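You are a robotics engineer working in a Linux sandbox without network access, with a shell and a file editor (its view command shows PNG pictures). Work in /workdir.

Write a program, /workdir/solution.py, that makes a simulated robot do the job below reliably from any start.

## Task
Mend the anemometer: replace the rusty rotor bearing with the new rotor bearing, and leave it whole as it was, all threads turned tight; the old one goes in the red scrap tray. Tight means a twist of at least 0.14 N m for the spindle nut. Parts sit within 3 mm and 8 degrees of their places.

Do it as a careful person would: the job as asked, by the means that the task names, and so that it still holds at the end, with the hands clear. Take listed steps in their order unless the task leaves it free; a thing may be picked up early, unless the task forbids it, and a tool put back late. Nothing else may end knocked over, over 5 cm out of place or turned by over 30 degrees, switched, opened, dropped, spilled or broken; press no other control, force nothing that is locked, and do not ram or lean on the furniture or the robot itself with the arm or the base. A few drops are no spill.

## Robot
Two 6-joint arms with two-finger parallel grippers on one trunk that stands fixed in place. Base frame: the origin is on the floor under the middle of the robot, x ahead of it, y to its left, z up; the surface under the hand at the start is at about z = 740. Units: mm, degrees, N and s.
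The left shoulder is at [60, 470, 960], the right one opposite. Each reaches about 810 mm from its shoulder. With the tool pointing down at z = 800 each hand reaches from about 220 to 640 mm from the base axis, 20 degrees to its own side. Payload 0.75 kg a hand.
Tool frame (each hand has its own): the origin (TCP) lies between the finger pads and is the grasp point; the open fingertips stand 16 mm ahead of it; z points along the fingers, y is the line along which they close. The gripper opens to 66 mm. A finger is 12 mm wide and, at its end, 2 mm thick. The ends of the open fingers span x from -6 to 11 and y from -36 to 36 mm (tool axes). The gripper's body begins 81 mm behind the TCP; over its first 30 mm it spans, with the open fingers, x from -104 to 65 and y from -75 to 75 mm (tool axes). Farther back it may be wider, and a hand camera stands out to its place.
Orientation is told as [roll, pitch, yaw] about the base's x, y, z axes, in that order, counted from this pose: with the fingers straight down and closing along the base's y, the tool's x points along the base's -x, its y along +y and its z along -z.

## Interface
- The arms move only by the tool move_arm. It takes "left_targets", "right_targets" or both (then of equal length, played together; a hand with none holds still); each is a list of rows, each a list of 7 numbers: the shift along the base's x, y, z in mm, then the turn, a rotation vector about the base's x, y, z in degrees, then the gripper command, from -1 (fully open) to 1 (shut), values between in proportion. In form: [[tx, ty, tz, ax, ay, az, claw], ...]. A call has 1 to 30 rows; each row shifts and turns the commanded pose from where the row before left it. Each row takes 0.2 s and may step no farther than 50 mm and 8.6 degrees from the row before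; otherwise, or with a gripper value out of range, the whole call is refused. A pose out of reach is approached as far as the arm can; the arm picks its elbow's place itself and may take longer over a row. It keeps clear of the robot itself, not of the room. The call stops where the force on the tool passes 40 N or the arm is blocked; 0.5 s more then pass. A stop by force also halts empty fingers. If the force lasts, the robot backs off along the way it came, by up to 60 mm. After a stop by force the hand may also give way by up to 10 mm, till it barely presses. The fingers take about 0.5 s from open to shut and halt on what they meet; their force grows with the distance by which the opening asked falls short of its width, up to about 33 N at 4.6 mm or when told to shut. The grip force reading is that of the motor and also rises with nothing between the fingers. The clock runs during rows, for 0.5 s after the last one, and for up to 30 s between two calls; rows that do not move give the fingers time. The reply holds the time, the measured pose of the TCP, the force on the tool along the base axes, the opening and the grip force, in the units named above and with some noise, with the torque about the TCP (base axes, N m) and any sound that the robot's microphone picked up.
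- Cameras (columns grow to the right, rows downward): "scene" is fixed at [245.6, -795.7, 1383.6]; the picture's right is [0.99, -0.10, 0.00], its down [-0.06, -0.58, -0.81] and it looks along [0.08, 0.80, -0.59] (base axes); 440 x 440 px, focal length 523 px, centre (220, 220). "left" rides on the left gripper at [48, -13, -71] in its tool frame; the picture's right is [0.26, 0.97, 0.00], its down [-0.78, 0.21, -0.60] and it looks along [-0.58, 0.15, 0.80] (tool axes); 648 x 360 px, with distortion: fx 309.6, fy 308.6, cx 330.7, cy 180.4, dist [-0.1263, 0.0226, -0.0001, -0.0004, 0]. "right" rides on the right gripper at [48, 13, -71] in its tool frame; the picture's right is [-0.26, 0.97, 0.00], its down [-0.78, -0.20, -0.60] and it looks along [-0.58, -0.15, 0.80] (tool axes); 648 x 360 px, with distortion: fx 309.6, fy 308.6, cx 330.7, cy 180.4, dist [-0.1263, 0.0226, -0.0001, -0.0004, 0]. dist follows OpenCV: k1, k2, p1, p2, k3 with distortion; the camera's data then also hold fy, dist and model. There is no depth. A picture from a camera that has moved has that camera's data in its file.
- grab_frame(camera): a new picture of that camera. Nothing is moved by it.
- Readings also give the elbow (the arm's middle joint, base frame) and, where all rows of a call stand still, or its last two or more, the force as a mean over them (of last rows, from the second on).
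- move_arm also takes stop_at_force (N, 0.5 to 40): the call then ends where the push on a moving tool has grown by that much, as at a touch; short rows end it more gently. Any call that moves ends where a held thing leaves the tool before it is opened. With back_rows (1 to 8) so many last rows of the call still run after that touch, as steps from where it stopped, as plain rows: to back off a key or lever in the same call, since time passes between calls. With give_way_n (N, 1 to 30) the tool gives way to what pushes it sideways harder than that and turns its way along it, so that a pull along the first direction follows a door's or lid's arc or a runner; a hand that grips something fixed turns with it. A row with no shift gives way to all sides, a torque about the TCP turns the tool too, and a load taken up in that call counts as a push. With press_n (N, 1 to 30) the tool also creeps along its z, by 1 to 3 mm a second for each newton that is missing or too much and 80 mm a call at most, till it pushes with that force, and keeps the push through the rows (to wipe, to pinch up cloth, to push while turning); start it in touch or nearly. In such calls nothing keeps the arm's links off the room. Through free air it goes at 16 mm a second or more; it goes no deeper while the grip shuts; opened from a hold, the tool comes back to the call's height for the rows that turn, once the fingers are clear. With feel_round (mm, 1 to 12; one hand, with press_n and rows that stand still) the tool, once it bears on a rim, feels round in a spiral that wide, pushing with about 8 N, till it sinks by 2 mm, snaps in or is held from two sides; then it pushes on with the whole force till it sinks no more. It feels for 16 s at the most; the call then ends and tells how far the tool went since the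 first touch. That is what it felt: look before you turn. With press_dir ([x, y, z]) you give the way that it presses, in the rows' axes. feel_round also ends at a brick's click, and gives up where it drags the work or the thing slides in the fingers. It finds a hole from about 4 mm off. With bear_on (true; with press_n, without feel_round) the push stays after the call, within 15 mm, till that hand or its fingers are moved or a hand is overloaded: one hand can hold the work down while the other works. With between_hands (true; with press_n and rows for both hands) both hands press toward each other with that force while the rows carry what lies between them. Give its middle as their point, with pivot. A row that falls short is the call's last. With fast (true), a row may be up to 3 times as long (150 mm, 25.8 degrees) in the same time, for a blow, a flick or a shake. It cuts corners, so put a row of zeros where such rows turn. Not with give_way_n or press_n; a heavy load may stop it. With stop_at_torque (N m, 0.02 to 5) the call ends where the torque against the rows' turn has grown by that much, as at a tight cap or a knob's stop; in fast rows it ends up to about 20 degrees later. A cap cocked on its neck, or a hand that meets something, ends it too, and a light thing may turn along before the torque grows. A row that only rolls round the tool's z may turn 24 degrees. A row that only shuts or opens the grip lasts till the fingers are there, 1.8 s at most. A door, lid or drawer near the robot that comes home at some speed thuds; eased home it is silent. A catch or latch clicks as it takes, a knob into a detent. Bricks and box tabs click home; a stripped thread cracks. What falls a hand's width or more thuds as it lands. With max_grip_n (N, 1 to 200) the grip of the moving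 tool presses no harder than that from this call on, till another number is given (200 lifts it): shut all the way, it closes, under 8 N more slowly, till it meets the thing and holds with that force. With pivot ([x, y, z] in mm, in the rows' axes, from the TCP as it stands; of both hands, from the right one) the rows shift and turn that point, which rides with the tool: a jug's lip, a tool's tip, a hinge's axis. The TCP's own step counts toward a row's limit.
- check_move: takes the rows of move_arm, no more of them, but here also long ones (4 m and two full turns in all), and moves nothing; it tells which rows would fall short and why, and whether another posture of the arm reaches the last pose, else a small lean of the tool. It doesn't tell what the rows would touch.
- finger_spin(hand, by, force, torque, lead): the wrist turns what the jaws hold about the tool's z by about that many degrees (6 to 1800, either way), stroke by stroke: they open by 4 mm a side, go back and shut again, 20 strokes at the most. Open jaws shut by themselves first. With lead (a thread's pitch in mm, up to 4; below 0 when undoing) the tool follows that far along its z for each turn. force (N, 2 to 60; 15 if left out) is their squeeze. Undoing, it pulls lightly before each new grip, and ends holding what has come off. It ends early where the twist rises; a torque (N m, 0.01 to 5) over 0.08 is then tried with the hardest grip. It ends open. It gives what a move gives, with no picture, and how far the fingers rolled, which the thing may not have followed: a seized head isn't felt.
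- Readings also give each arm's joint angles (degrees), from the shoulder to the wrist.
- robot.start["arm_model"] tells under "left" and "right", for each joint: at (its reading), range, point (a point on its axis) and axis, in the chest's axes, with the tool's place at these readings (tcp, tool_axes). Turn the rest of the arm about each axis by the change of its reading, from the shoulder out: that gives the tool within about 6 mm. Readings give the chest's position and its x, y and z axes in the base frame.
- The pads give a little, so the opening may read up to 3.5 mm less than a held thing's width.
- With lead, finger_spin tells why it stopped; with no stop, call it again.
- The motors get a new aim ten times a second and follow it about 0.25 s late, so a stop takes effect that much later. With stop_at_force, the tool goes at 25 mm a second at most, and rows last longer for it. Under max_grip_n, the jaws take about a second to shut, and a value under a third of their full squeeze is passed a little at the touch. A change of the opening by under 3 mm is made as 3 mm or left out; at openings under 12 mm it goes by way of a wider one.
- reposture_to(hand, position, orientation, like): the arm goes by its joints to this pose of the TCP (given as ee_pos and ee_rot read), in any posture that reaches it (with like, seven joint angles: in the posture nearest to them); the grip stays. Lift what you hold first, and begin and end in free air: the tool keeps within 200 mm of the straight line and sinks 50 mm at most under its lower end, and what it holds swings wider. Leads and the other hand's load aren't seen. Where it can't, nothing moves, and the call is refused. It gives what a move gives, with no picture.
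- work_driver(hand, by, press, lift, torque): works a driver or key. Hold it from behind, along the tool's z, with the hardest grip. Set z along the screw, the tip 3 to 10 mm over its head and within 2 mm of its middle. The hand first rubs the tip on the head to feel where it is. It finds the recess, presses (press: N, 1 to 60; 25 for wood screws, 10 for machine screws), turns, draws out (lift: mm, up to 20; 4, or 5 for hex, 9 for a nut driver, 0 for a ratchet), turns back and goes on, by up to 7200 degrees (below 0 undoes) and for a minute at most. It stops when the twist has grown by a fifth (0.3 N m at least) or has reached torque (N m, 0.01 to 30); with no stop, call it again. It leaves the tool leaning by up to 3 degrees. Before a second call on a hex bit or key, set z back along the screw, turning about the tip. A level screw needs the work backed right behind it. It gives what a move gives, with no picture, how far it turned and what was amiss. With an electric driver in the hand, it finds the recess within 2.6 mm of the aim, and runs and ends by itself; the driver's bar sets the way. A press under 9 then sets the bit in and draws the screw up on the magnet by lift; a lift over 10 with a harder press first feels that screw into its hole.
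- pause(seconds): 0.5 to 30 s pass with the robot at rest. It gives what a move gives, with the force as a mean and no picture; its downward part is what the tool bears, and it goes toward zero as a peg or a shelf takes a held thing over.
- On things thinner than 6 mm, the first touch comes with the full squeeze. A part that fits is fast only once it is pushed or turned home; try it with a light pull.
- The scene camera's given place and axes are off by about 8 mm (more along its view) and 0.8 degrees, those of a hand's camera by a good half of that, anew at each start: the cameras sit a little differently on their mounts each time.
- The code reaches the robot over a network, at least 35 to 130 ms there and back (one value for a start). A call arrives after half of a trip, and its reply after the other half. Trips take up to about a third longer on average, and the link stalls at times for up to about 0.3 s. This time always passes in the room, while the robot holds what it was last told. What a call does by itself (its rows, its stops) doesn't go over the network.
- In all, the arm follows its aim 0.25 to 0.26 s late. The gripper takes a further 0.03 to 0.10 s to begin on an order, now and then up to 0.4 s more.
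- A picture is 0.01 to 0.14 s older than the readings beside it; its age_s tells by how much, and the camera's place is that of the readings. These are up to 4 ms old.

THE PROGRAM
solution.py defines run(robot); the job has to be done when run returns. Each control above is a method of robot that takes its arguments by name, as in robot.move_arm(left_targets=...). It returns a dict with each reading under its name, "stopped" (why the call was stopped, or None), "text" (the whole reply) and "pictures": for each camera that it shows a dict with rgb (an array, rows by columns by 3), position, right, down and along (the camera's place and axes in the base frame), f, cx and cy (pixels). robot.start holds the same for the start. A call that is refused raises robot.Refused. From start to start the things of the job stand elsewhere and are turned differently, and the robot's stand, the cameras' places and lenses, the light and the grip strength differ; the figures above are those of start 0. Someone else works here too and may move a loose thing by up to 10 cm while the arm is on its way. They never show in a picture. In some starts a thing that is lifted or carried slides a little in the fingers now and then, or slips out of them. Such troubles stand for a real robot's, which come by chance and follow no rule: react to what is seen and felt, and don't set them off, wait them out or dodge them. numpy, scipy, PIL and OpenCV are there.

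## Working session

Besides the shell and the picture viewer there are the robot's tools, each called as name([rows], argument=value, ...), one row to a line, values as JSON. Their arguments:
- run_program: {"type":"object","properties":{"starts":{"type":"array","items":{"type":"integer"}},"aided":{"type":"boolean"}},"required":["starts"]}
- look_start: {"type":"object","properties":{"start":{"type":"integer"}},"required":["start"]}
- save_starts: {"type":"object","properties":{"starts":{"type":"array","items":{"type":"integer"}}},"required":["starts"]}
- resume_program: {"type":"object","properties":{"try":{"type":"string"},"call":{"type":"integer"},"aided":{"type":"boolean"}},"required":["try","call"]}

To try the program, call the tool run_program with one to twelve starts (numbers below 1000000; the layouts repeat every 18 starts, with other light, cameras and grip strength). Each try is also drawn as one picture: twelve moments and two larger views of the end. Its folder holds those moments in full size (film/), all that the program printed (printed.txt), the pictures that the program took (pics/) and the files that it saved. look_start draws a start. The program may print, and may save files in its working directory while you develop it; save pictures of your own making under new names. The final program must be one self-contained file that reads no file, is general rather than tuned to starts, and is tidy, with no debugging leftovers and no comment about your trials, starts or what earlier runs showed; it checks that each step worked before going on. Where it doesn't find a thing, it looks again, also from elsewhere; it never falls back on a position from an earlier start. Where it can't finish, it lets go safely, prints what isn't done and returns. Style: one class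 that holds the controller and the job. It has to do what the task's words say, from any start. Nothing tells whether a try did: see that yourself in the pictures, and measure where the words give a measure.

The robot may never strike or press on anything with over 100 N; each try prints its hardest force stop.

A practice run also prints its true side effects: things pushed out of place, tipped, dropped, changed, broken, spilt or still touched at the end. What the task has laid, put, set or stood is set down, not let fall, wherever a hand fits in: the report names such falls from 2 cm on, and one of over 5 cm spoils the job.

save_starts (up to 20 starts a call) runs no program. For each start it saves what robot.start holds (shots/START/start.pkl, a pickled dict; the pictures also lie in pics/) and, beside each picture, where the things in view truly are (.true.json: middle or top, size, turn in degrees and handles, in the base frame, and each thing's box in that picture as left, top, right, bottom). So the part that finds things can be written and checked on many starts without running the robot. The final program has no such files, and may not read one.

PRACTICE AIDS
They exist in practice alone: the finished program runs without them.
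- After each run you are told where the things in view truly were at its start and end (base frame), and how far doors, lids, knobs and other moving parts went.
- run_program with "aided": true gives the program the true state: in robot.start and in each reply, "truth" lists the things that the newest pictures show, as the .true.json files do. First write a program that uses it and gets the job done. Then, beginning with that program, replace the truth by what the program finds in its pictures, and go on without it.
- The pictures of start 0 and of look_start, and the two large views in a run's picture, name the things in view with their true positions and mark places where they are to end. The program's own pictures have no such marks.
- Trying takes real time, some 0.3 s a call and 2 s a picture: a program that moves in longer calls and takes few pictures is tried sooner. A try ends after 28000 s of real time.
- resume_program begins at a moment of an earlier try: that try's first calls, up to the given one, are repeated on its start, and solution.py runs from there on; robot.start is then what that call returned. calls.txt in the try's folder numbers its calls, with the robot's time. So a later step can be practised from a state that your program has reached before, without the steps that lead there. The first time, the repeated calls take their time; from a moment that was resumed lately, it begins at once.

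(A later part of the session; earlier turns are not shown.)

View /workdir/pics/sceneA.png

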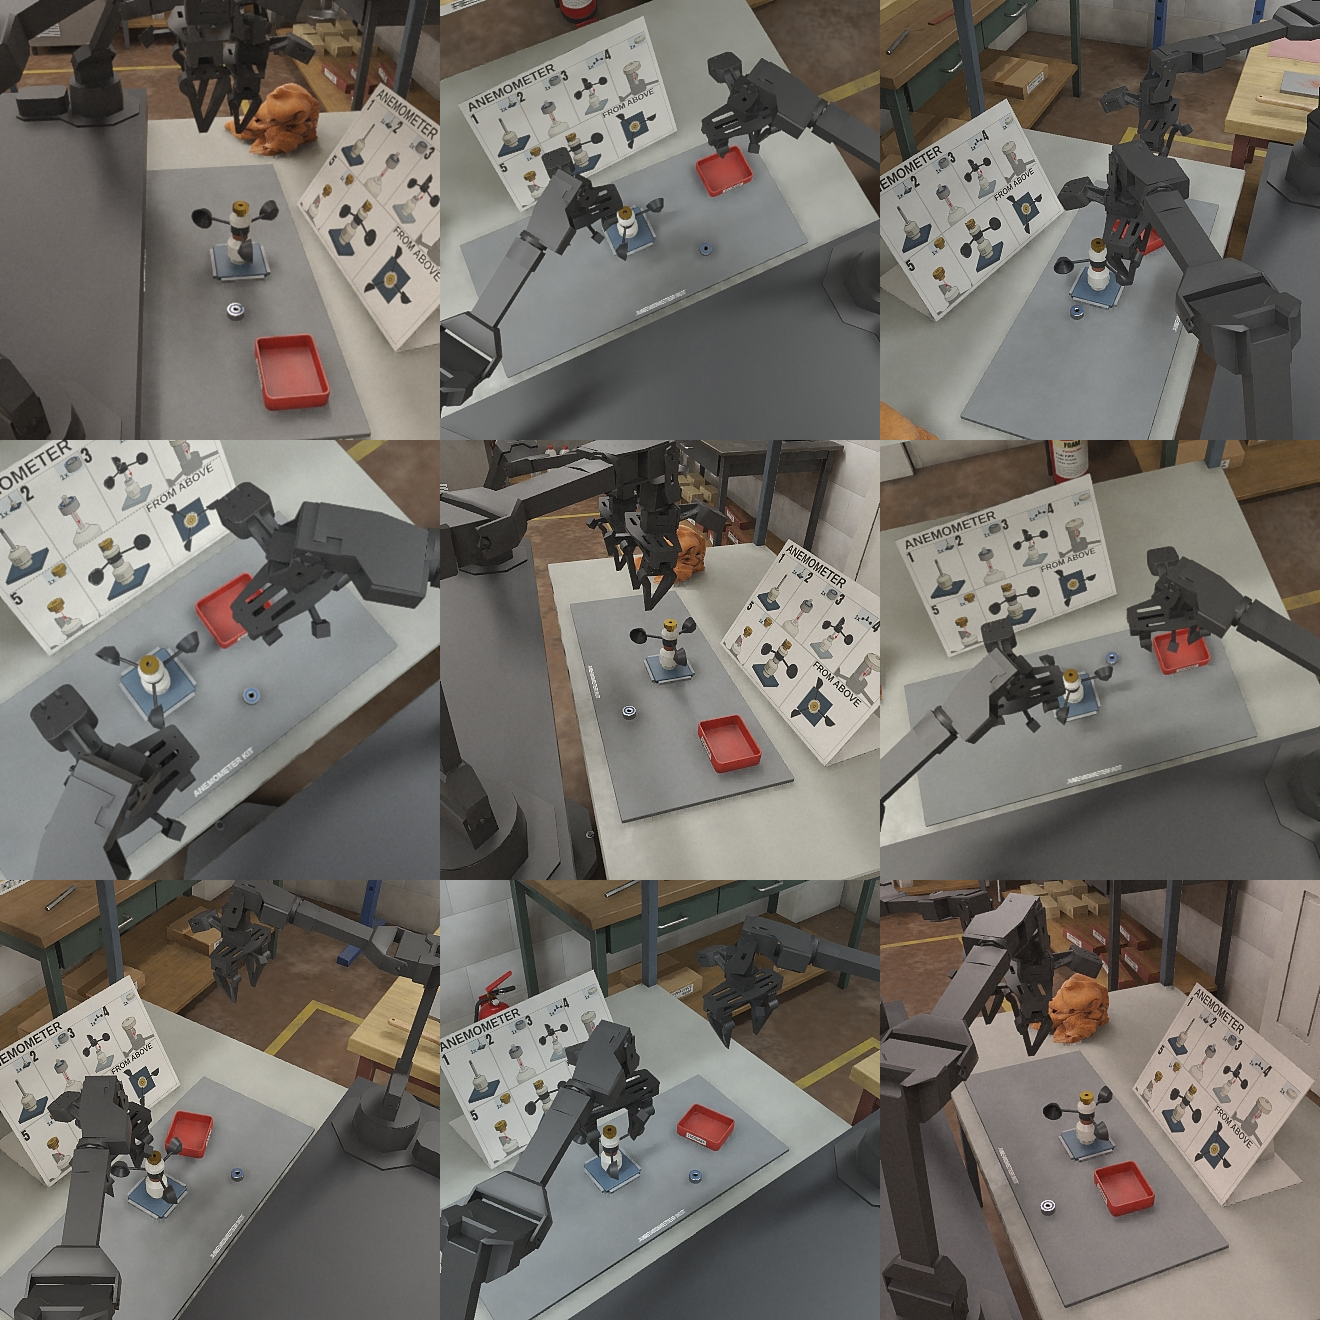

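View /workdir/pics/sceneB.png

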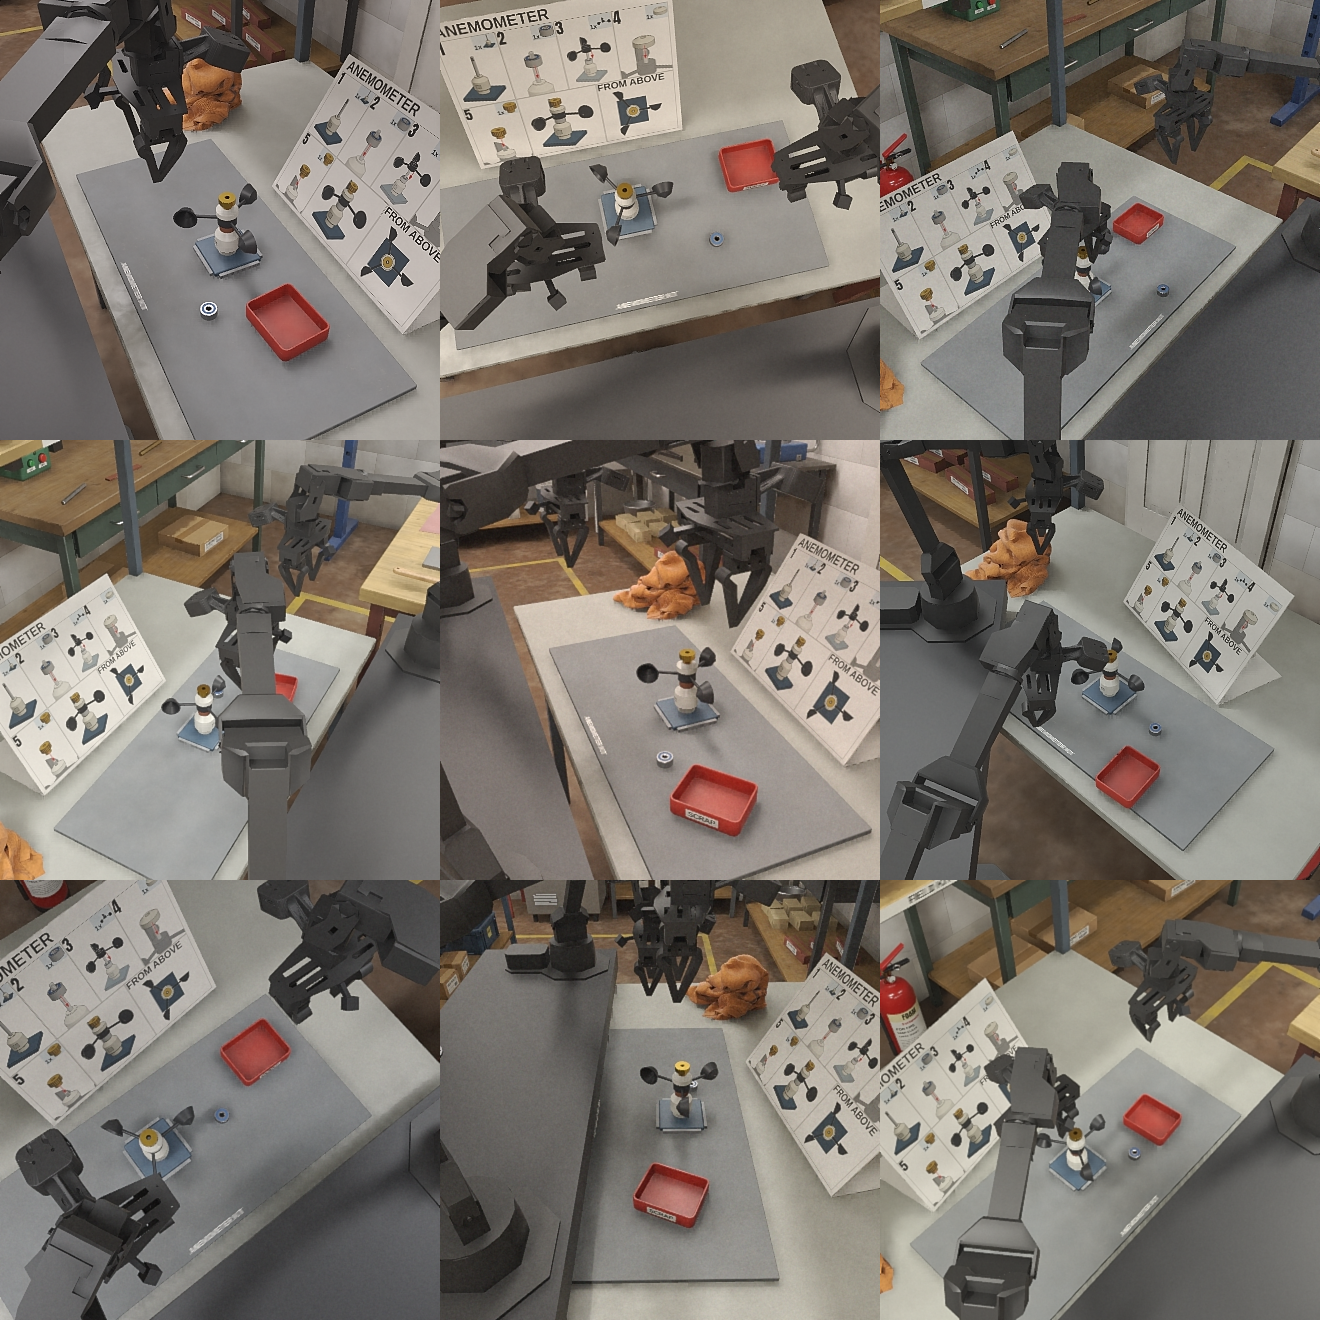

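```bash
cd /workdir; mkdir -p dev; cat > dev/base.py <<'E'
import numpy as np, cv2, pickle, json
from scipy.spatial.transform import Rotation as Rot
R0=np.diag([-1.,1.,-1.])
def rot(rpy): return Rot.from_euler('xyz',rpy,degrees=True).as_matrix()@R0
class Arm:
    def __init__(s,robot,hand):
        s.robot=robot; s.hand=hand; s.last=robot.start
        s.p=np.array(robot.start[hand+'_ee_pos'],float); s.R=rot(robot.start[hand+'_ee_rot']); s.g=-1.
    def pos(s): return np.array(s.last[s.hand+'_ee_pos'],float)
    def go(s,p=None,R=None,g=None,step=30,astep=8,still=0,**kw):
        p=s.p if p is None else np.array(p,float); R=s.R if R is None else R
        if g is not None: s.g=g
        d=p-s.p; rv=Rot.from_matrix(R@s.R.T).as_rotvec(degrees=True)
        n=int(max(1,np.ceil(np.linalg.norm(d)/step),np.ceil(np.linalg.norm(rv)/astep)))
        rows=[[*(d/n),*(rv/n),s.g]]*n+[[0]*6+[s.g]]*still
        for i in range(0,len(rows),30):
            s.last=s.robot.move_arm(**{s.hand+'_targets':[[float(x) for x in r] for r in rows[i:i+30]]},**kw)
        s.p=p; s.R=R
        s.show()
        return s.last
    def show(s):
        r=s.last;h=s.hand
        print(f"t={r['time_s']} cmd",s.p.round(1),'pos',r[h+'_ee_pos'],'rot',r[h+'_ee_rot'],'F',r[h+'_force'],'T',r[h+'_torque'],'w',r[h+'_gripper_width'],r[h+'_finger_force'],'stop',r['stopped'],list(r['pictures']))
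E
cat dev/base.py > solution.py; cat >> solution.py <<'E'
def run(robot):
    print(robot.start.keys()); print(dir(robot))
    L=Arm(robot,'left'); A=Arm(robot,'right')
    L.go([300,300,1050])
    print(L.last['text'])
    A.go([380,-120,1000],rot([0,0,0]))
    print(A.last['text'])
    r=robot.grab_frame(camera='right'); print(r.keys(), r['text'])
    A.go([400,-80,1000],rot([0,-30,-15]))
    robot.grab_frame(camera='right')
    A.go([350,-60,960],rot([0,0,0]))
    robot.grab_frame(camera='right')
    A.go([350,-60,915],rot([0,0,0]))
    robot.grab_frame(camera='right')
    A.go([260,-60,915],rot([0,0,0]))
    A.go([260,-60,850],rot([0,0,0]))
    robot.grab_frame(camera='right')
    A.go([260,-60,840],rot([0,-25,0]))
    robot.grab_frame(camera='right')
    A.go([260,-60,915],rot([0,0,0]))
    A.go([327,-190,915],rot([0,0,0]))
    A.go([327,-190,800],rot([0,0,0]))
    robot.grab_frame(camera='right')
    A.go(g=1,still=3)
    robot.grab_frame(camera='right')
E
```

```text
(no output)
```

run_program(starts=[0], aided=true)

```text
start 0: the program ran to its end; ended at 20 s after 20 calls; force stops 0; side effects: none; picture: runs/002_start0/film.png
truly, at the start (base frame, mm): new rotor bearing middle [327.0, -190.0, 757.0], turned -45.0 degrees; cup rotor middle [347.0, -79.0, 836.0], turned -90.0 degrees; rain cowl middle [350.0, -60.0, 853.0], turned -90.0 degrees; spindle nut middle [350.0, -60.0, 870.0], turned -90.0 degrees; rusty rotor bearing middle [350.0, -60.0, 819.0], turned -90.0 degrees; red scrap tray inside top [390.0, -320.0, 754.0], turned -90.0 degrees; anemometer body middle [350.0, -60.0, 811.0], turned -90.0 degrees; anemometer kit board middle [320.0, -60.0, 749.0], turned -90.0 degrees; anemometer leaflet middle [628.0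, -65.0, 873.0], turned -81.0 degrees; scrap tray middle [390.0, -320.0, 764.0], turned -90.0 degrees
truly, at the end (base frame, mm): new rotor bearing middle [327.0, -190.0, 757.0], turned -45.0 degrees; cup rotor middle [348.0, -79.0, 836.0], turned -87.0 degrees; rain cowl middle [350.0, -60.0, 853.0], turned -87.0 degrees; spindle nut middle [350.0, -60.0, 870.0], turned -90.0 degrees; red scrap tray inside top [390.0, -320.0, 754.0], turned -90.0 degrees; anemometer body middle [350.0, -60.0, 811.0], turned -90.0 degrees; anemometer kit board middle [320.0, -60.0, 749.0], turned -90.0 degrees; scrap tray middle [390.0, -320.0, 764.0], turned -90.0 degrees; anemometer leaflet middle [628.0, -65.0, 873.0], turned -81.0 degrees; orange t-shirt middle [532.0, 463.0, 784.0], its own corners (two of the hem, then the upper outer ends) [[524.0, 557.0, 744.0], [552.0, 453.0, 742.0], [403.0, 544.0, 752.0], [592.0, 532.0, 741.0]], the middle of its top edge [500.0, 353.0, 744.0], 12% lying open
tool's z of: [210.0, -140.0]
chest position: [-0.1, -0.1, 960.2]
chest axes: [[1.0, 0.0, 0.0], [0.0, 1.0, 0.0], [0.0, 0.0, 1.0]]
t=4.6 cmd [ 380. -120. 1000.] pos [375.0, -123.1, 998.5] rot [-0.4, 0.5, 0.2] F [-4.8, -5.2, -1.7] T [-0.12, 0.09, -0.01] w 66.0 0.1 stop None []
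time_s: 4.6
left_ee_pos: [301.0, 298.2, 1055.0]
left_ee_rot: [0.3, 0.4, -0.2]
left_force: [4.2, -2.8, 1.2]
left_torque: [-0.11, -0.11, -0.02]
left_gripper_width: 66.0
left_finger_force: 0.0
left_joint angles: [35.4, -11.6, 0.0, 103.7, 0.1, 88.4, 35.2]
left_elbow: [58.1, 471.0, 1265.8]
right_ee_pos: [375.0, -123.1, 998.5]
right_ee_rot: [-0.4, 0.5, 0.2]
right_force: [-4.8, -5.2, -1.7]
right_torque: [-0.12, 0.09, -0.01]
right_gripper_width: 66.0
right_finger_force: 0.1
right_joint angles: [47.7, 22.8, 0.0, 70.0, 0.1, 87.8, 47.5]
right_elbow: [174.9, -343.0, 1213.0]
right joints allow a turn about the tool's z of: [120.0, -220.0]
chest position: [-0.1, -0.1, 960.2]
chest axes: [[1.0, 0.0, 0.0], [0.0, 1.0, 0.0], [0.0, 0.0, 1.0]]
dict_keys(['stopped', 'text', 'taken', 'truth', 'pictures']) taken
t=6.2 cmd [ 400.  -80. 1000.] pos [396.0, -82.8, 996.1] rot [-0.8, -29.7, -14.3] F [-3.8, -6.2, -1.9] T [-0.01, 0.07, 0.01] w 66.0 0.1 stop None []
t=8.1 cmd [350. -60. 960.] pos [346.6, -62.1, 958.7] rot [-0.1, -0.4, 0.2] F [-4.4, -7.3, -2.0] T [0.06, -0.12, 0.01] w 66.0 0.1 stop None []
t=9.2 cmd [350. -60. 915.] pos [347.8, -60.8, 918.1] rot [0.2, -0.3, 0.2] F [0.6, 1.3, 2.4] T [-0.14, 0.04, 0.04] w 66.0 0.1 stop None []
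t=10.4 cmd [260. -60. 915.] pos [258.5, -62.2, 905.8] rot [-1.1, 0.3, 0.4] F [3.4, 7.0, -1.3] T [-0.11, 0.05, 0.03] w 66.0 0.0 stop None []
t=11.6 cmd [260. -60. 850.] pos [259.4, -61.7, 853.1] rot [0.3, -0.4, 0.2] F [0.3, 0.4, 2.1] T [-0.13, 0.02, 0.02] w 66.0 0.1 stop None []
t=13.1 cmd [260. -60. 840.] pos [257.8, -63.8, 832.8] rot [-1.0, -24.9, 0.4] F [0.9, 5.3, -1.1] T [-0.13, 0.0, -0.06] w 66.0 0.0 stop None []
t=14.6 cmd [260. -60. 915.] pos [257.2, -65.2, 902.5] rot [-1.4, 0.2, 0.2] F [-0.5, -0.7, -3.4] T [0.07, -0.06, -0.05] w 66.0 0.0 stop None []
t=16.1 cmd [ 327. -190.  915.] pos [325.1, -191.1, 909.5] rot [-0.6, 0.6, 0.1] F [4.9, 4.8, -0.7] T [-0.13, 0.08, 0.0] w 66.0 0.1 stop None []
t=17.5 cmd [ 327. -190.  800.] pos [325.5, -191.4, 804.1] rot [0.3, -0.3, 0.1] F [1.1, 0.6, 2.2] T [-0.11, 0.04, 0.03] w 66.0 0.1 stop None []
t=19.4 cmd [ 327. -190.  800.] pos [325.5, -191.9, 801.9] rot [0.3, -0.5, 0.0] F [-0.5, -1.5, 1.7] T [0.11, -0.03, -0.04] w 0.0 25.9 stop None []
```

```bash
cd /workdir; ls -R runs/002_start0; head -60 runs/002_start0/printed.txt; cat runs/002_start0/calls.txt
```

```text
runs/002_start0:
calls.txt
film
film.png
pics
printed.txt
solution.py

runs/002_start0/film:
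00_0s.png
01_0s.png
02_6s.png
03_6s.png
04_6s.png
05_12s.png
06_12s.png
07_18s.png
08_18s.png
09_18s.png
10_20s.png
11_20s.png

runs/002_start0/pics:
000_left.json
000_left.png
000_right.json
000_right.png
000_scene.json
000_scene.png
003_right.json
003_right.png
006_right.json
006_right.png
008_right.json
008_right.png
010_right.json
010_right.png
014_right.json
014_right.png
016_right.json
016_right.png
021_right.json
021_right.png
023_right.json
023_right.png
dict_keys(['stopped', 'text', 'time_s', 'left_ee_pos', 'left_ee_rot', 'left_force', 'left_torque', 'left_gripper_width', 'left_finger_force', 'left_joint angles', 'left_elbow', 'right_ee_pos', 'right_ee_rot', 'right_force', 'right_torque', 'right_gripper_width', 'right_finger_force', 'right_joint angles', 'right_elbow', 'chest position', 'chest axes', 'truth', 'pictures', 'arm_model'])
['Refused', '__class__', '__delattr__', '__dict__', '__dir__', '__doc__', '__eq__', '__firstlineno__', '__format__', '__ge__', '__getattr__', '__getattribute__', '__getstate__', '__gt__', '__hash__', '__init__', '__init_subclass__', '__le__', '__lt__', '__module__', '__ne__', '__new__', '__reduce__', '__reduce_ex__', '__repr__', '__setattr__', '__sizeof__', '__static_attributes__', '__str__', '__subclasshook__', '__weakref__', '_answer', '_n', 'start']
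t=2.6 cmd [ 300.  300. 1050.] pos [301.5, 297.8, 1055.5] rot [0.2, 0.4, -0.2] F [4.3, -3.1, 1.7] T [-0.09, -0.12, -0.03] w 66.0 0.0 stop None []
time_s: 2.6
left_ee_pos: [301.5, 297.8, 1055.5]
left_ee_rot: [0.2, 0.4, -0.2]
left_force: [4.3, -3.1, 1.7]
left_torque: [-0.09, -0.12, -0.03]
left_gripper_width: 66.0
left_finger_force: 0.0
left_joint angles: [35.4, -11.5, 0.0, 103.6, 0.1, 88.4, 35.2]
left_elbow: [58.9, 471.1, 1266.1]
right_ee_pos: [274.5, -223.8, 1131.8]
right_ee_rot: [-0.6, 0.5, 0.1]
right_force: [-1.1, -1.8, -1.5]
right_torque: [0.1, -0.07, -0.02]
right_gripper_width: 66.0
right_finger_force: 0.3
right_joint angles: [49.0, -4.3, 0.0, 81.2, 0.0, 103.9, 48.8]
right_elbow: [83.9, -442.0, 1264.0]
left joints allow a turn about the tool's z of: [210.0, -140.0]
chest position: [-0.1, -0.1, 960.2]
chest axes: [[1.0, 0.0, 0.0], [0.0, 1.0, 0.0], [0.0, 0.0, 1.0]]
t=4.6 cmd [ 380. -120. 1000.] pos [375.0, -123.1, 998.5] rot [-0.4, 0.5, 0.2] F [-4.8, -5.2, -1.7] T [-0.12, 0.09, -0.01] w 66.0 0.1 stop None []
time_s: 4.6
left_ee_pos: [301.0, 298.2, 1055.0]
left_ee_rot: [0.3, 0.4, -0.2]
left_force: [4.2, -2.8, 1.2]
left_torque: [-0.11, -0.11, -0.02]
left_gripper_width: 66.0
left_finger_force: 0.0
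left_joint angles: [35.4, -11.6, 0.0, 103.7, 0.1, 88.4, 35.2]
left_elbow: [58.1, 471.0, 1265.8]
right_ee_pos: [375.0, -123.1, 998.5]
right_ee_rot: [-0.4, 0.5, 0.2]
right_force: [-4.8, -5.2, -1.7]
right_torque: [-0.12, 0.09, -0.01]
right_gripper_width: 66.0
right_finger_force: 0.1
right_joint angles: [47.7, 22.8, 0.0, 70.0, 0.1, 87.8, 47.5]
right_elbow: [174.9, -343.0, 1213.0]
right joints allow a turn about the tool's z of: [120.0, -220.0]
chest position: [-0.1, -0.1, 960.2]
chest axes: [[1.0, 0.0, 0.0], [0.0, 1.0, 0.0], [0.0, 0.0, 1.0]]
dict_keys(['stopped', 'text', 'taken', 'truth', 'pictures']) taken
t=6.2 cmd [ 400.  -80. 1000.] pos [396.0, -82.8, 996.1] rot [-0.8, -29.7, -14.3] F [-3.8, -6.2, -1.9] T [-0.01, 0.07, 0.01] w 66.0 0.1 stop None []
t=8.1 cmd [350. -60. 960.] pos [346.6, -62.1, 958.7] rot [-0.1, -0.4, 0.2] F [-4.4, -7.3, -2.0] T [0.06, -0.12, 0.01] w 66.0 0.1 stop None []
t=9.2 cmd [350. -60. 915.] pos [347.8, -60.8, 918.1] rot [0.2, -0.3, 0.2] F [0.6, 1.3, 2.4] T [-0.14, 0.04, 0.04] w 66.0 0.1 stop None []
t=10.4 cmd [260. -60. 915.] pos [258.5, -62.2, 905.8] rot [-1.1, 0.3, 0.4] F [3.4, 7.0, -1.3] T [-0.11, 0.05, 0.03] w 66.0 0.0 stop None []
t=11.6 cmd [260. -60. 850.] pos [259.4, -61.7, 853.1] rot [0.3, -0.4, 0.2] F [0.3, 0.4, 2.1] T [-0.13, 0.02, 0.02] w 66.0 0.1 stop None []
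t=13.1 cmd [260. -60. 840.] pos [257.8, -63.8, 832.8] rot [-1.0, -24.9, 0.4] F [0.9, 5.3, -1.1] T [-0.13, 0.0, -0.06] w 66.0 0.0 stop None []
t=14.6 cmd [260. -60. 915.] pos [257.2, -65.2, 902.5] rot [-1.4, 0.2, 0.2] F [-0.5, -0.7, -3.4] T [0.07, -0.06, -0.05] w 66.0 0.0 stop None []
t=16.1 cmd [ 327. -190.  915.] pos [325.1, -191.1, 909.5] rot [-0.6, 0.6, 0.1] F [4.9, 4.8, -0.7] T [-0.13, 0.08, 0.0] w 66.0 0.1 stop None []
t=17.5 cmd [ 327. -190.  800.] pos [325.5, -191.4, 804.1] rot [0.3, -0.3, 0.1] F [1.1, 0.6, 2.2] T [-0.11, 0.04, 0.03] w 66.0 0.1 stop None []
t=19.4 cmd [ 327. -190.  800.] pos [325.5, -191.9, 801.9] rot [0.3, -0.5, 0.0] F [-0.5, -1.5, 1.7] T [0.11, -0.03, -0.04] w 0.0 25.9 stop None []
1 2.6 s move_arm
2 4.6 s move_arm
3 4.7 s grab_frame
4 6.2 s move_arm
5 6.3 s grab_frame
6 8.1 s move_arm
7 8.2 s grab_frame
8 9.2 s move_arm
9 9.2 s grab_frame
10 10.4 s move_arm
11 11.6 s move_arm
12 11.7 s grab_frame
13 13.1 s move_arm
14 13.2 s grab_frame
15 14.6 s move_arm
16 16.1 s move_arm
17 17.5 s move_arm
18 17.6 s grab_frame
19 19.4 s move_arm
20 19.5 s grab_frame
```

View /workdir/runs/002_start0/film.png

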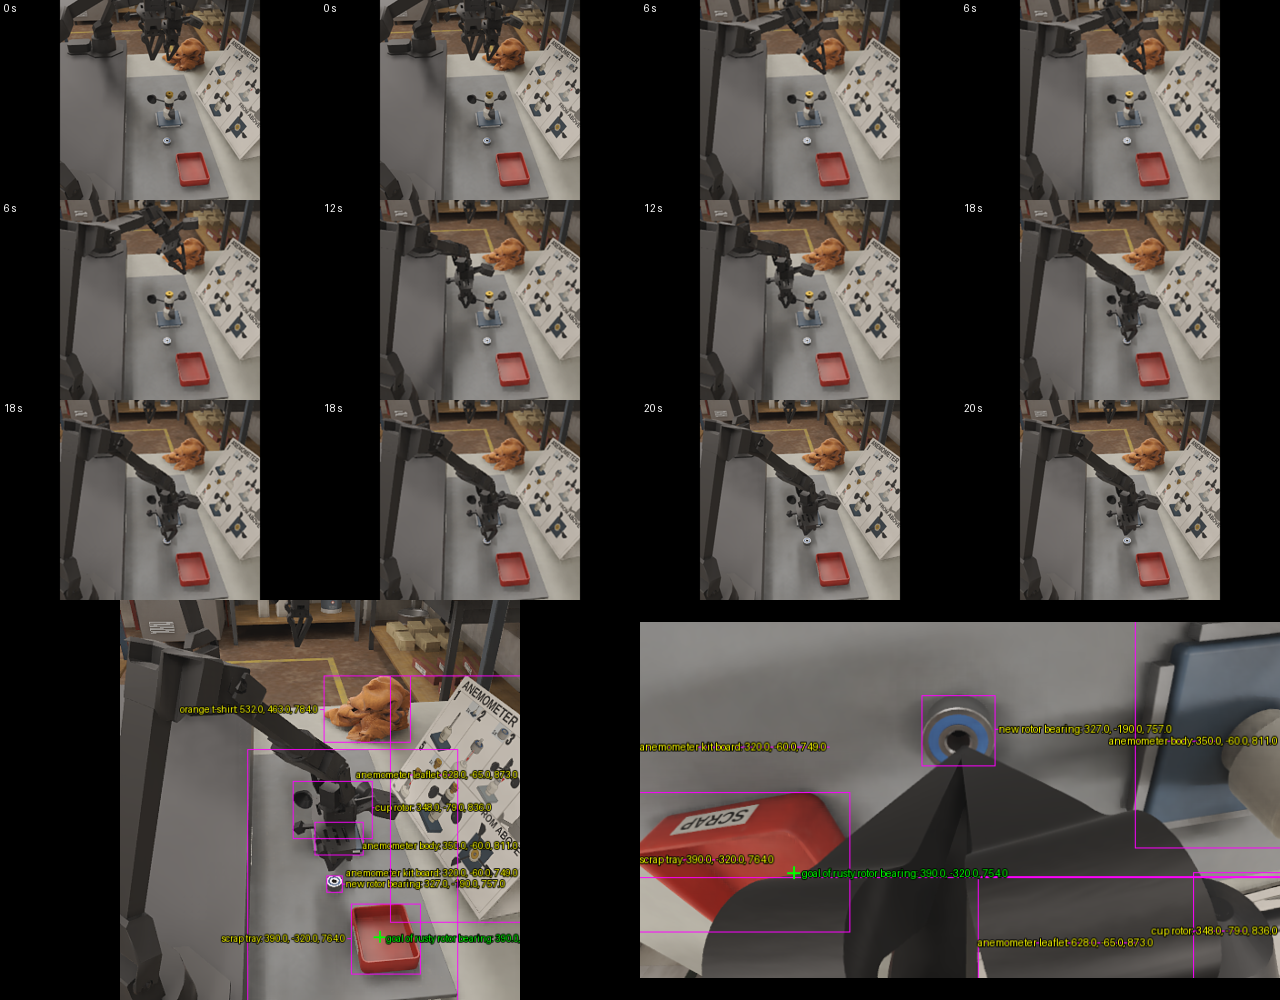

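```bash
cd /workdir; cat > dev/mont.py <<'E'
import sys,cv2,numpy as np,glob,os
def mont(files,out,cols=2,scale=1.0):
    ims=[]
    for f in files:
        im=cv2.imread(f)
        if im.shape[:2]!=(360,648):
            h,w=im.shape[:2]; s=min(360/h,648/w); im2=cv2.resize(im,(int(w*s),int(h*s)),interpolation=cv2.INTER_AREA); im=np.zeros((360,648,3),np.uint8); im[:im2.shape[0],:im2.shape[1]]=im2
        im=cv2.resize(im,None,fx=scale,fy=scale,interpolation=cv2.INTER_CUBIC if scale>1 else cv2.INTER_AREA)
        cv2.putText(im,'/'.join(f.split('/')[-3:]).replace('/pics',''),(4,14),0,0.45,(0,255,255),1)
        ims.append(im)
    while len(ims)%cols: ims.append(np.zeros_like(ims[0]))
    cv2.imwrite(out,np.vstack([np.hstack(ims[i:i+cols]) for i in range(0,len(ims),cols)]))
if __name__=='__main__':
    mont(sys.argv[4:],sys.argv[1],int(sys.argv[2]),float(sys.argv[3]))
E
python3 dev/mont.py pics/m.png 2 1 runs/002_start0/pics/0{03,06,08,10,14,16,21,23}_right.png
```

```text
(no output)
```

View /workdir/pics/m.png

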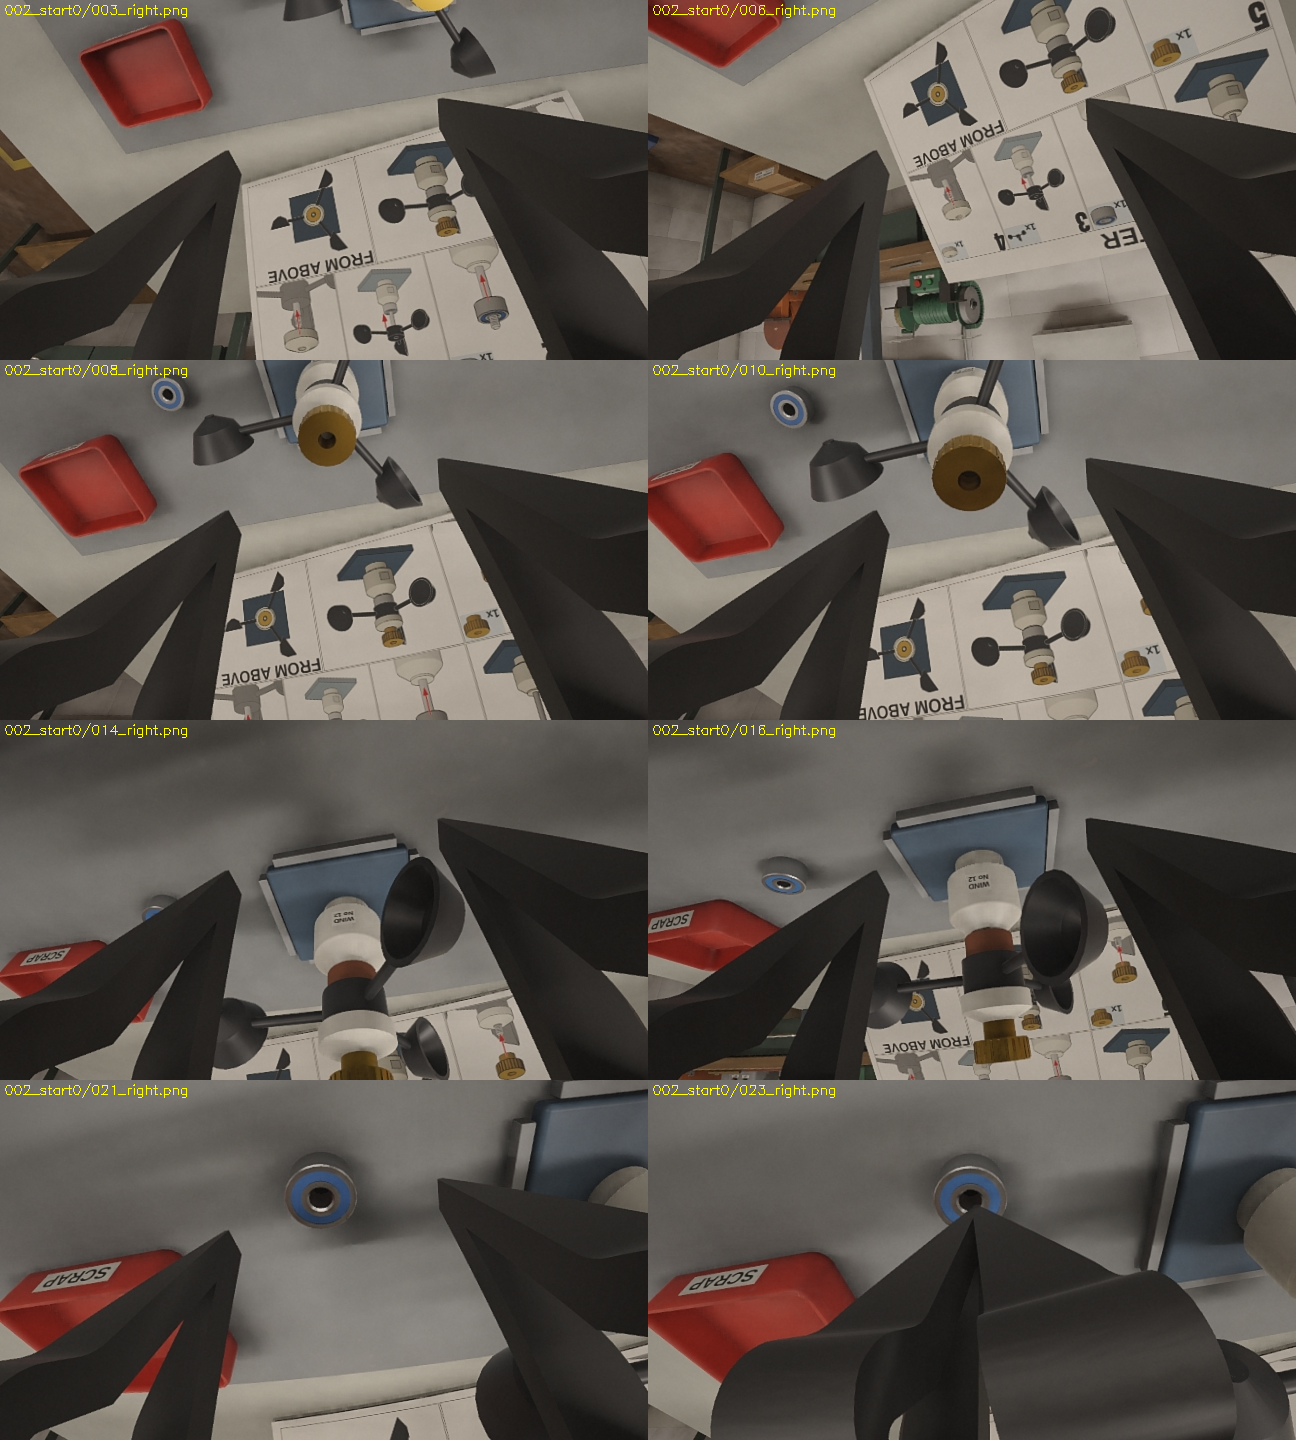

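```bash
cd /workdir; python3 - <<'E'
import cv2,numpy as np,json,pickle
a=cv2.imread('runs/002_start0/pics/016_right.png')[40:360,200:500]
b=cv2.imread('runs/002_start0/pics/010_right.png')[0:200,150:450]
c=cv2.imread('runs/002_start0/pics/021_right.png')[55:175,170:470]
im=np.hstack([a,np.vstack([b,c])])
im=cv2.resize(im,None,fx=2.6,fy=2.6,interpolation=cv2.INTER_CUBIC)
im=(255*(im/255.)**0.7).astype(np.uint8)
cv2.imwrite('pics/m.png',im)
for s in range(18):
    st=pickle.load(open(f'shots/{s}/start.pkl','rb'))
    from dev.base import rot
    out=[]
    for h in('left','right'):
        p=st['pictures'][h]; R=rot(st[h+'_ee_rot'])
        out.append((p['f'],p['fy'],p['cx'],p['cy'],list(p['dist'][:2]),(R.T@(np.array(p['position'])-st[h+'_ee_pos'])).round(1).tolist(),(R.T@p['along']).round(3).tolist()))
    print(s,*out) if s<5 else None
print(st['pictures']['left'].keys())
E
python3 dev/mont.py pics/m2.png 3 0.7 shots/{1,2,3,4,5,6,8,13,14}/pics/000_right.png shots/{1,2,14}/pics/000_left.png
```

```text
0 (309.6, 308.6, 330.7, 180.4, [np.float64(-0.1263), np.float64(0.0226)], [47.5, -11.9, -71.1], [-0.575, 0.153, 0.803]) (309.6, 308.6, 330.7, 180.4, [np.float64(-0.1263), np.float64(0.0226)], [47.8, 12.1, -71.3], [-0.577, -0.152, 0.803])
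1 (309.6, 308.6, 330.7, 180.4, [np.float64(-0.1263), np.float64(0.0226)], [48.6, -12.6, -71.0], [-0.577, 0.153, 0.802]) (309.6, 308.6, 330.7, 180.4, [np.float64(-0.1263), np.float64(0.0226)], [47.7, 13.2, -71.2], [-0.578, -0.152, 0.802])
2 (309.6, 308.6, 330.7, 180.4, [np.float64(-0.1263), np.float64(0.0226)], [47.6, -13.4, -70.9], [-0.577, 0.152, 0.802]) (309.6, 308.6, 330.7, 180.4, [np.float64(-0.1263), np.float64(0.0226)], [48.5, 12.7, -71.5], [-0.577, -0.153, 0.802])
3 (309.6, 308.6, 330.7, 180.4, [np.float64(-0.1263), np.float64(0.0226)], [47.2, -13.2, -70.8], [-0.576, 0.154, 0.803]) (309.6, 308.6, 330.7, 180.4, [np.float64(-0.1263), np.float64(0.0226)], [48.8, 12.1, -71.2], [-0.577, -0.152, 0.802])
4 (309.6, 308.6, 330.7, 180.4, [np.float64(-0.1263), np.float64(0.0226)], [48.0, -13.2, -70.7], [-0.576, 0.153, 0.803]) (309.6, 308.6, 330.7, 180.4, [np.float64(-0.1263), np.float64(0.0226)], [48.6, 12.5, -71.1], [-0.576, -0.152, 0.803])
dict_keys(['position', 'right', 'down', 'along', 'f', 'cx', 'cy', 'fy', 'dist', 'model', 'age_s', 'rgb'])
```

View /workdir/pics/m.png

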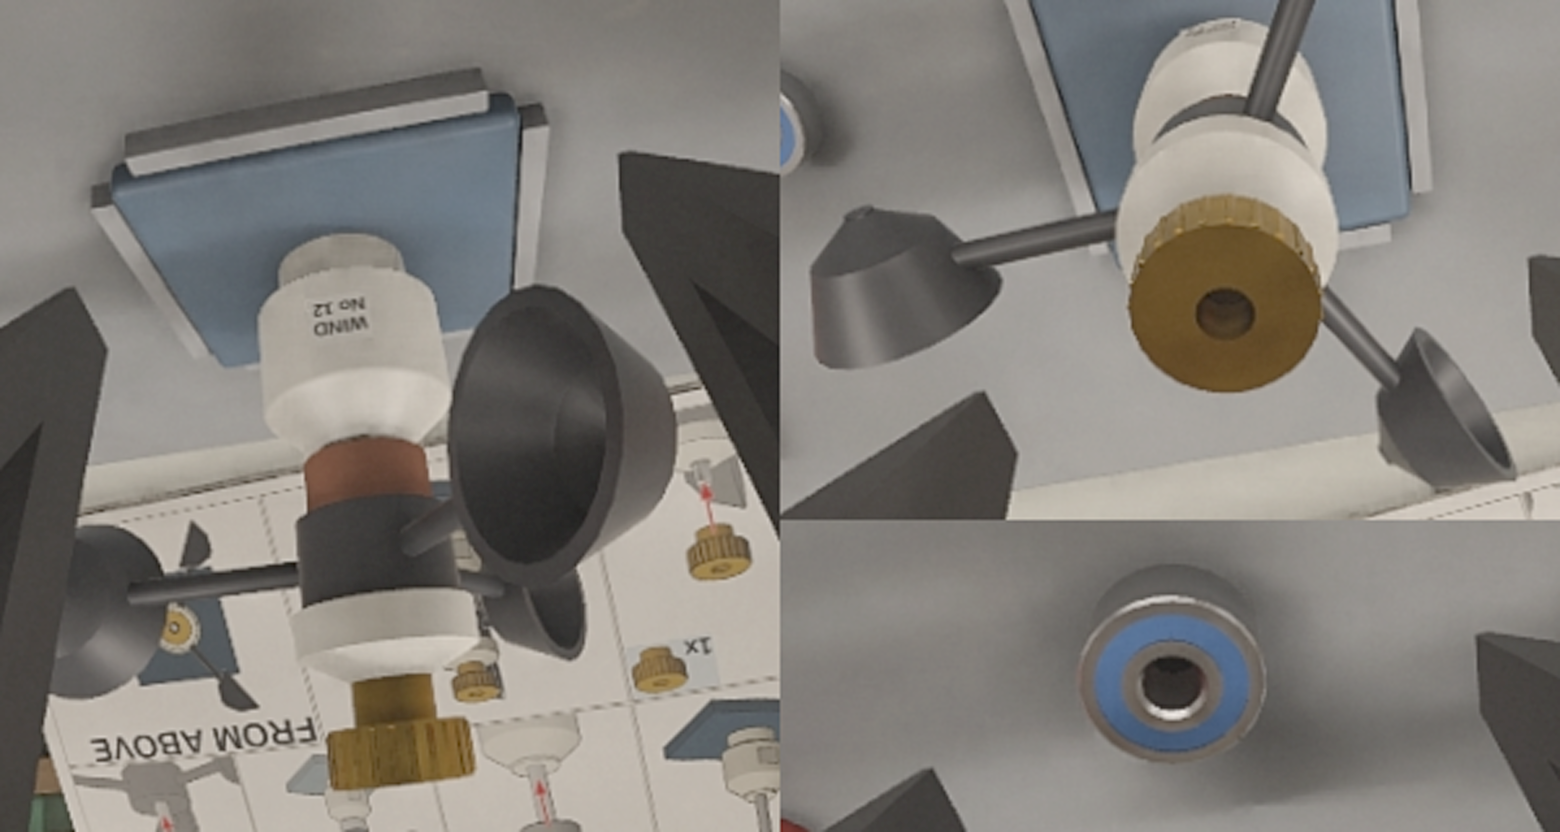

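View /workdir/pics/m2.png

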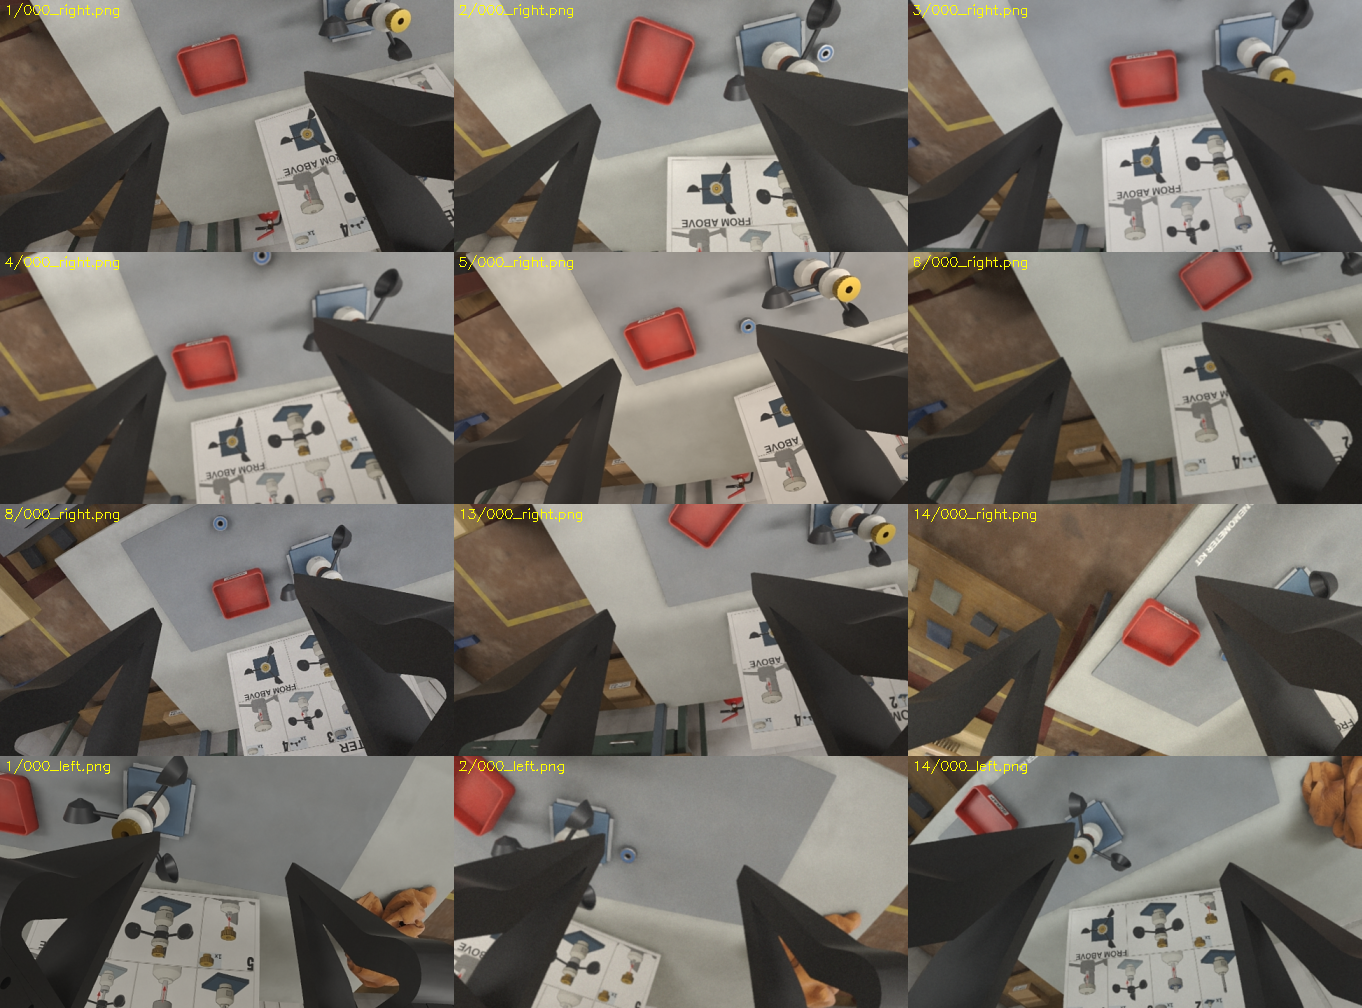

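```bash
cd /workdir; cat >> dev/base.py <<'E'
class Rec:
    def __init__(s,robot):
        s._r=robot; s.start=robot.start; s.Refused=robot.Refused; s.log=[('start',{},s._strip(robot.start))]
    def _strip(s,r):
        o={k:v for k,v in r.items() if k!='pictures'}
        o['pictures']={c:{k:(cv2.imencode('.png',v[...,::-1])[1] if k=='rgb' else v) for k,v in p.items()} for c,p in r.get('pictures',{}).items()}
        return o
    def __getattr__(s,n):
        def f(**kw):
            r=getattr(s._r,n)(**kw); s.log.append((n,kw,s._strip(r))); return r
        return f
    def save(s): pickle.dump(s.log,open('log.pkl','wb'))
E
cat dev/base.py > solution.py; cat >> solution.py <<'E'
Arm.show=lambda s:None
def run(robot):
    robot=Rec(robot)
    try: job(robot)
    finally: robot.save()
def job(robot):
    nut=np.array([t for t in robot.start['truth'] if t['name']=='anemometer body'][0]['centre'])
    hand='right' if nut[1]<100 else 'left'; sg=1 if hand=='right' else -1
    L=Arm(robot,'left' if sg>0 else 'right'); A=Arm(robot,hand)
    L.go([280,380*sg,1080])
    rng=np.random.default_rng(int(nut[0]))
    cp=np.array([48,13*sg,-71.]); CR=np.array([[-.26*sg,.97,0],[-.78,-.2*sg,-.6],[-.58,-.15*sg,.8]])
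    n=0
    A.go([A.p[0],A.p[1],1000])
    while n<45:
        p=np.array([nut[0]+rng.uniform(-150,50),nut[1]+sg*rng.uniform(-220,120),rng.uniform(925,1020)])
        if p[0]<220: continue
        rpy=[*(rng.uniform(-20,20,2)*(n%2)),rng.uniform(-70,100)*sg]
        R=rot(rpy)
        ok=True
        for z in (755,880):
            x=CR@(R.T@(np.array([nut[0],nut[1],z])-p)-cp); u=330+310*x[0]/x[2]; v=180+310*x[1]/x[2]
            if x[2]<50 or not(270<u<400 and (70 if z<800 else 40)<v<280): ok=False
        if not ok: continue
        n+=1
        A.go(p,R,still=1); robot.grab_frame(camera=hand)
E
```

```text
(no output)
```

run_program(starts=[0,3], aided=true)

```text
start 0: the program ran to its end; ended at 117 s after 92 calls; force stops 0; side effects: none; picture: runs/003_start0/film.png
truly, at the start (base frame, mm): new rotor bearing middle [327.0, -190.0, 757.0], turned -45.0 degrees; cup rotor middle [347.0, -79.0, 836.0], turned -90.0 degrees; rain cowl middle [350.0, -60.0, 853.0], turned -90.0 degrees; spindle nut middle [350.0, -60.0, 870.0], turned -90.0 degrees; rusty rotor bearing middle [350.0, -60.0, 819.0], turned -90.0 degrees; red scrap tray inside top [390.0, -320.0, 754.0], turned -90.0 degrees; anemometer body middle [350.0, -60.0, 811.0], turned -90.0 degrees; anemometer kit board middle [320.0, -60.0, 749.0], turned -90.0 degrees; anemometer leaflet middle [628.0, -65.0, 873.0], turned -81.0 degrees; scrap tray middle [390.0, -320.0, 764.0], turned -90.0 degrees
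truly, at the end (base frame, mm): new rotor bearing middle [327.0, -190.0, 757.0], turned -45.0 degrees; cup rotor middle [347.0, -79.0, 836.0], turned -90.0 degrees; rain cowl middle [350.0, -60.0, 853.0], turned -90.0 degrees; spindle nut middle [350.0, -60.0, 870.0], turned -90.0 degrees; rusty rotor bearing middle [350.0, -60.0, 819.0], turned -90.0 degrees; red scrap tray inside top [390.0, -320.0, 754.0], turned -90.0 degrees; scrap tray middle [390.0, -320.0, 764.0], turned -90.0 degrees; anemometer body middle [350.0, -60.0, 811.0], turned -90.0 degrees; anemometer kit board middle [320.0, -60.0, 749.0], turned -90.0 degrees; orange t-shirt middle [532.0, 463.0, 784.0], its own corners (two of the hem, then the upper outer ends) [[524.0, 557.0, 744.0], [552.0, 453.0, 742.0], [403.0, 544.0, 752.0], [592.0, 532.0, 741.0]], the middle of its top edge [500.0, 353.0, 744.0], 12% lying open; anemometer leaflet middle [628.0, -65.0, 873.0], turned -81.0 degrees

start 3: the program ran to its end; ended at 107 s after 92 calls; force stops 0; side effects: none; picture: runs/003_start3/film.png
truly, at the start (base frame, mm): new rotor bearing middle [341.0, -169.0, 757.0], turned 69.0 degrees; cup rotor middle [447.0, -79.0, 836.0], turned -90.0 degrees; rain cowl middle [450.0, -60.0, 853.0], turned -90.0 degrees; spindle nut middle [450.0, -60.0, 870.0], turned -90.0 degrees; rusty rotor bearing middle [450.0, -60.0, 819.0], turned -90.0 degrees; red scrap tray inside top [472.0, -237.0, 754.0], turned -94.0 degrees; scrap tray middle [472.0, -237.0, 764.0], turned -94.0 degrees; anemometer body middle [450.0, -60.0, 811.0], turned -90.0 degrees; anemometer kit board middle [420.0, -60.0, 749.0], turned -90.0 degrees; anemometer leaflet middle [698.0, -155.0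, 873.0], turned -90.0 degrees
truly, at the end (base frame, mm): new rotor bearing middle [341.0, -169.0, 757.0], turned 69.0 degrees; cup rotor middle [447.0, -79.0, 836.0], turned -90.0 degrees; rain cowl middle [450.0, -60.0, 853.0], turned -90.0 degrees; spindle nut middle [450.0, -60.0, 870.0], turned -90.0 degrees; rusty rotor bearing middle [450.0, -60.0, 819.0], turned -90.0 degrees; red scrap tray inside top [472.0, -237.0, 754.0], turned -94.0 degrees; anemometer body middle [450.0, -60.0, 811.0], turned -90.0 degrees; anemometer kit board middle [420.0, -60.0, 749.0], turned -90.0 degrees; scrap tray middle [472.0, -237.0, 764.0], turned -94.0 degrees; anemometer leaflet middle [698.0, -155.0, 873.0], turned -90.0 degrees
```

```bash
cd /workdir; ls runs runs/*3_start0 | head -30
```

```text
runs:
002_start0
003_start0
003_start3

runs/003_start0:
calls.txt
film
film.png
log.pkl
pics
printed.txt
solution.py
```

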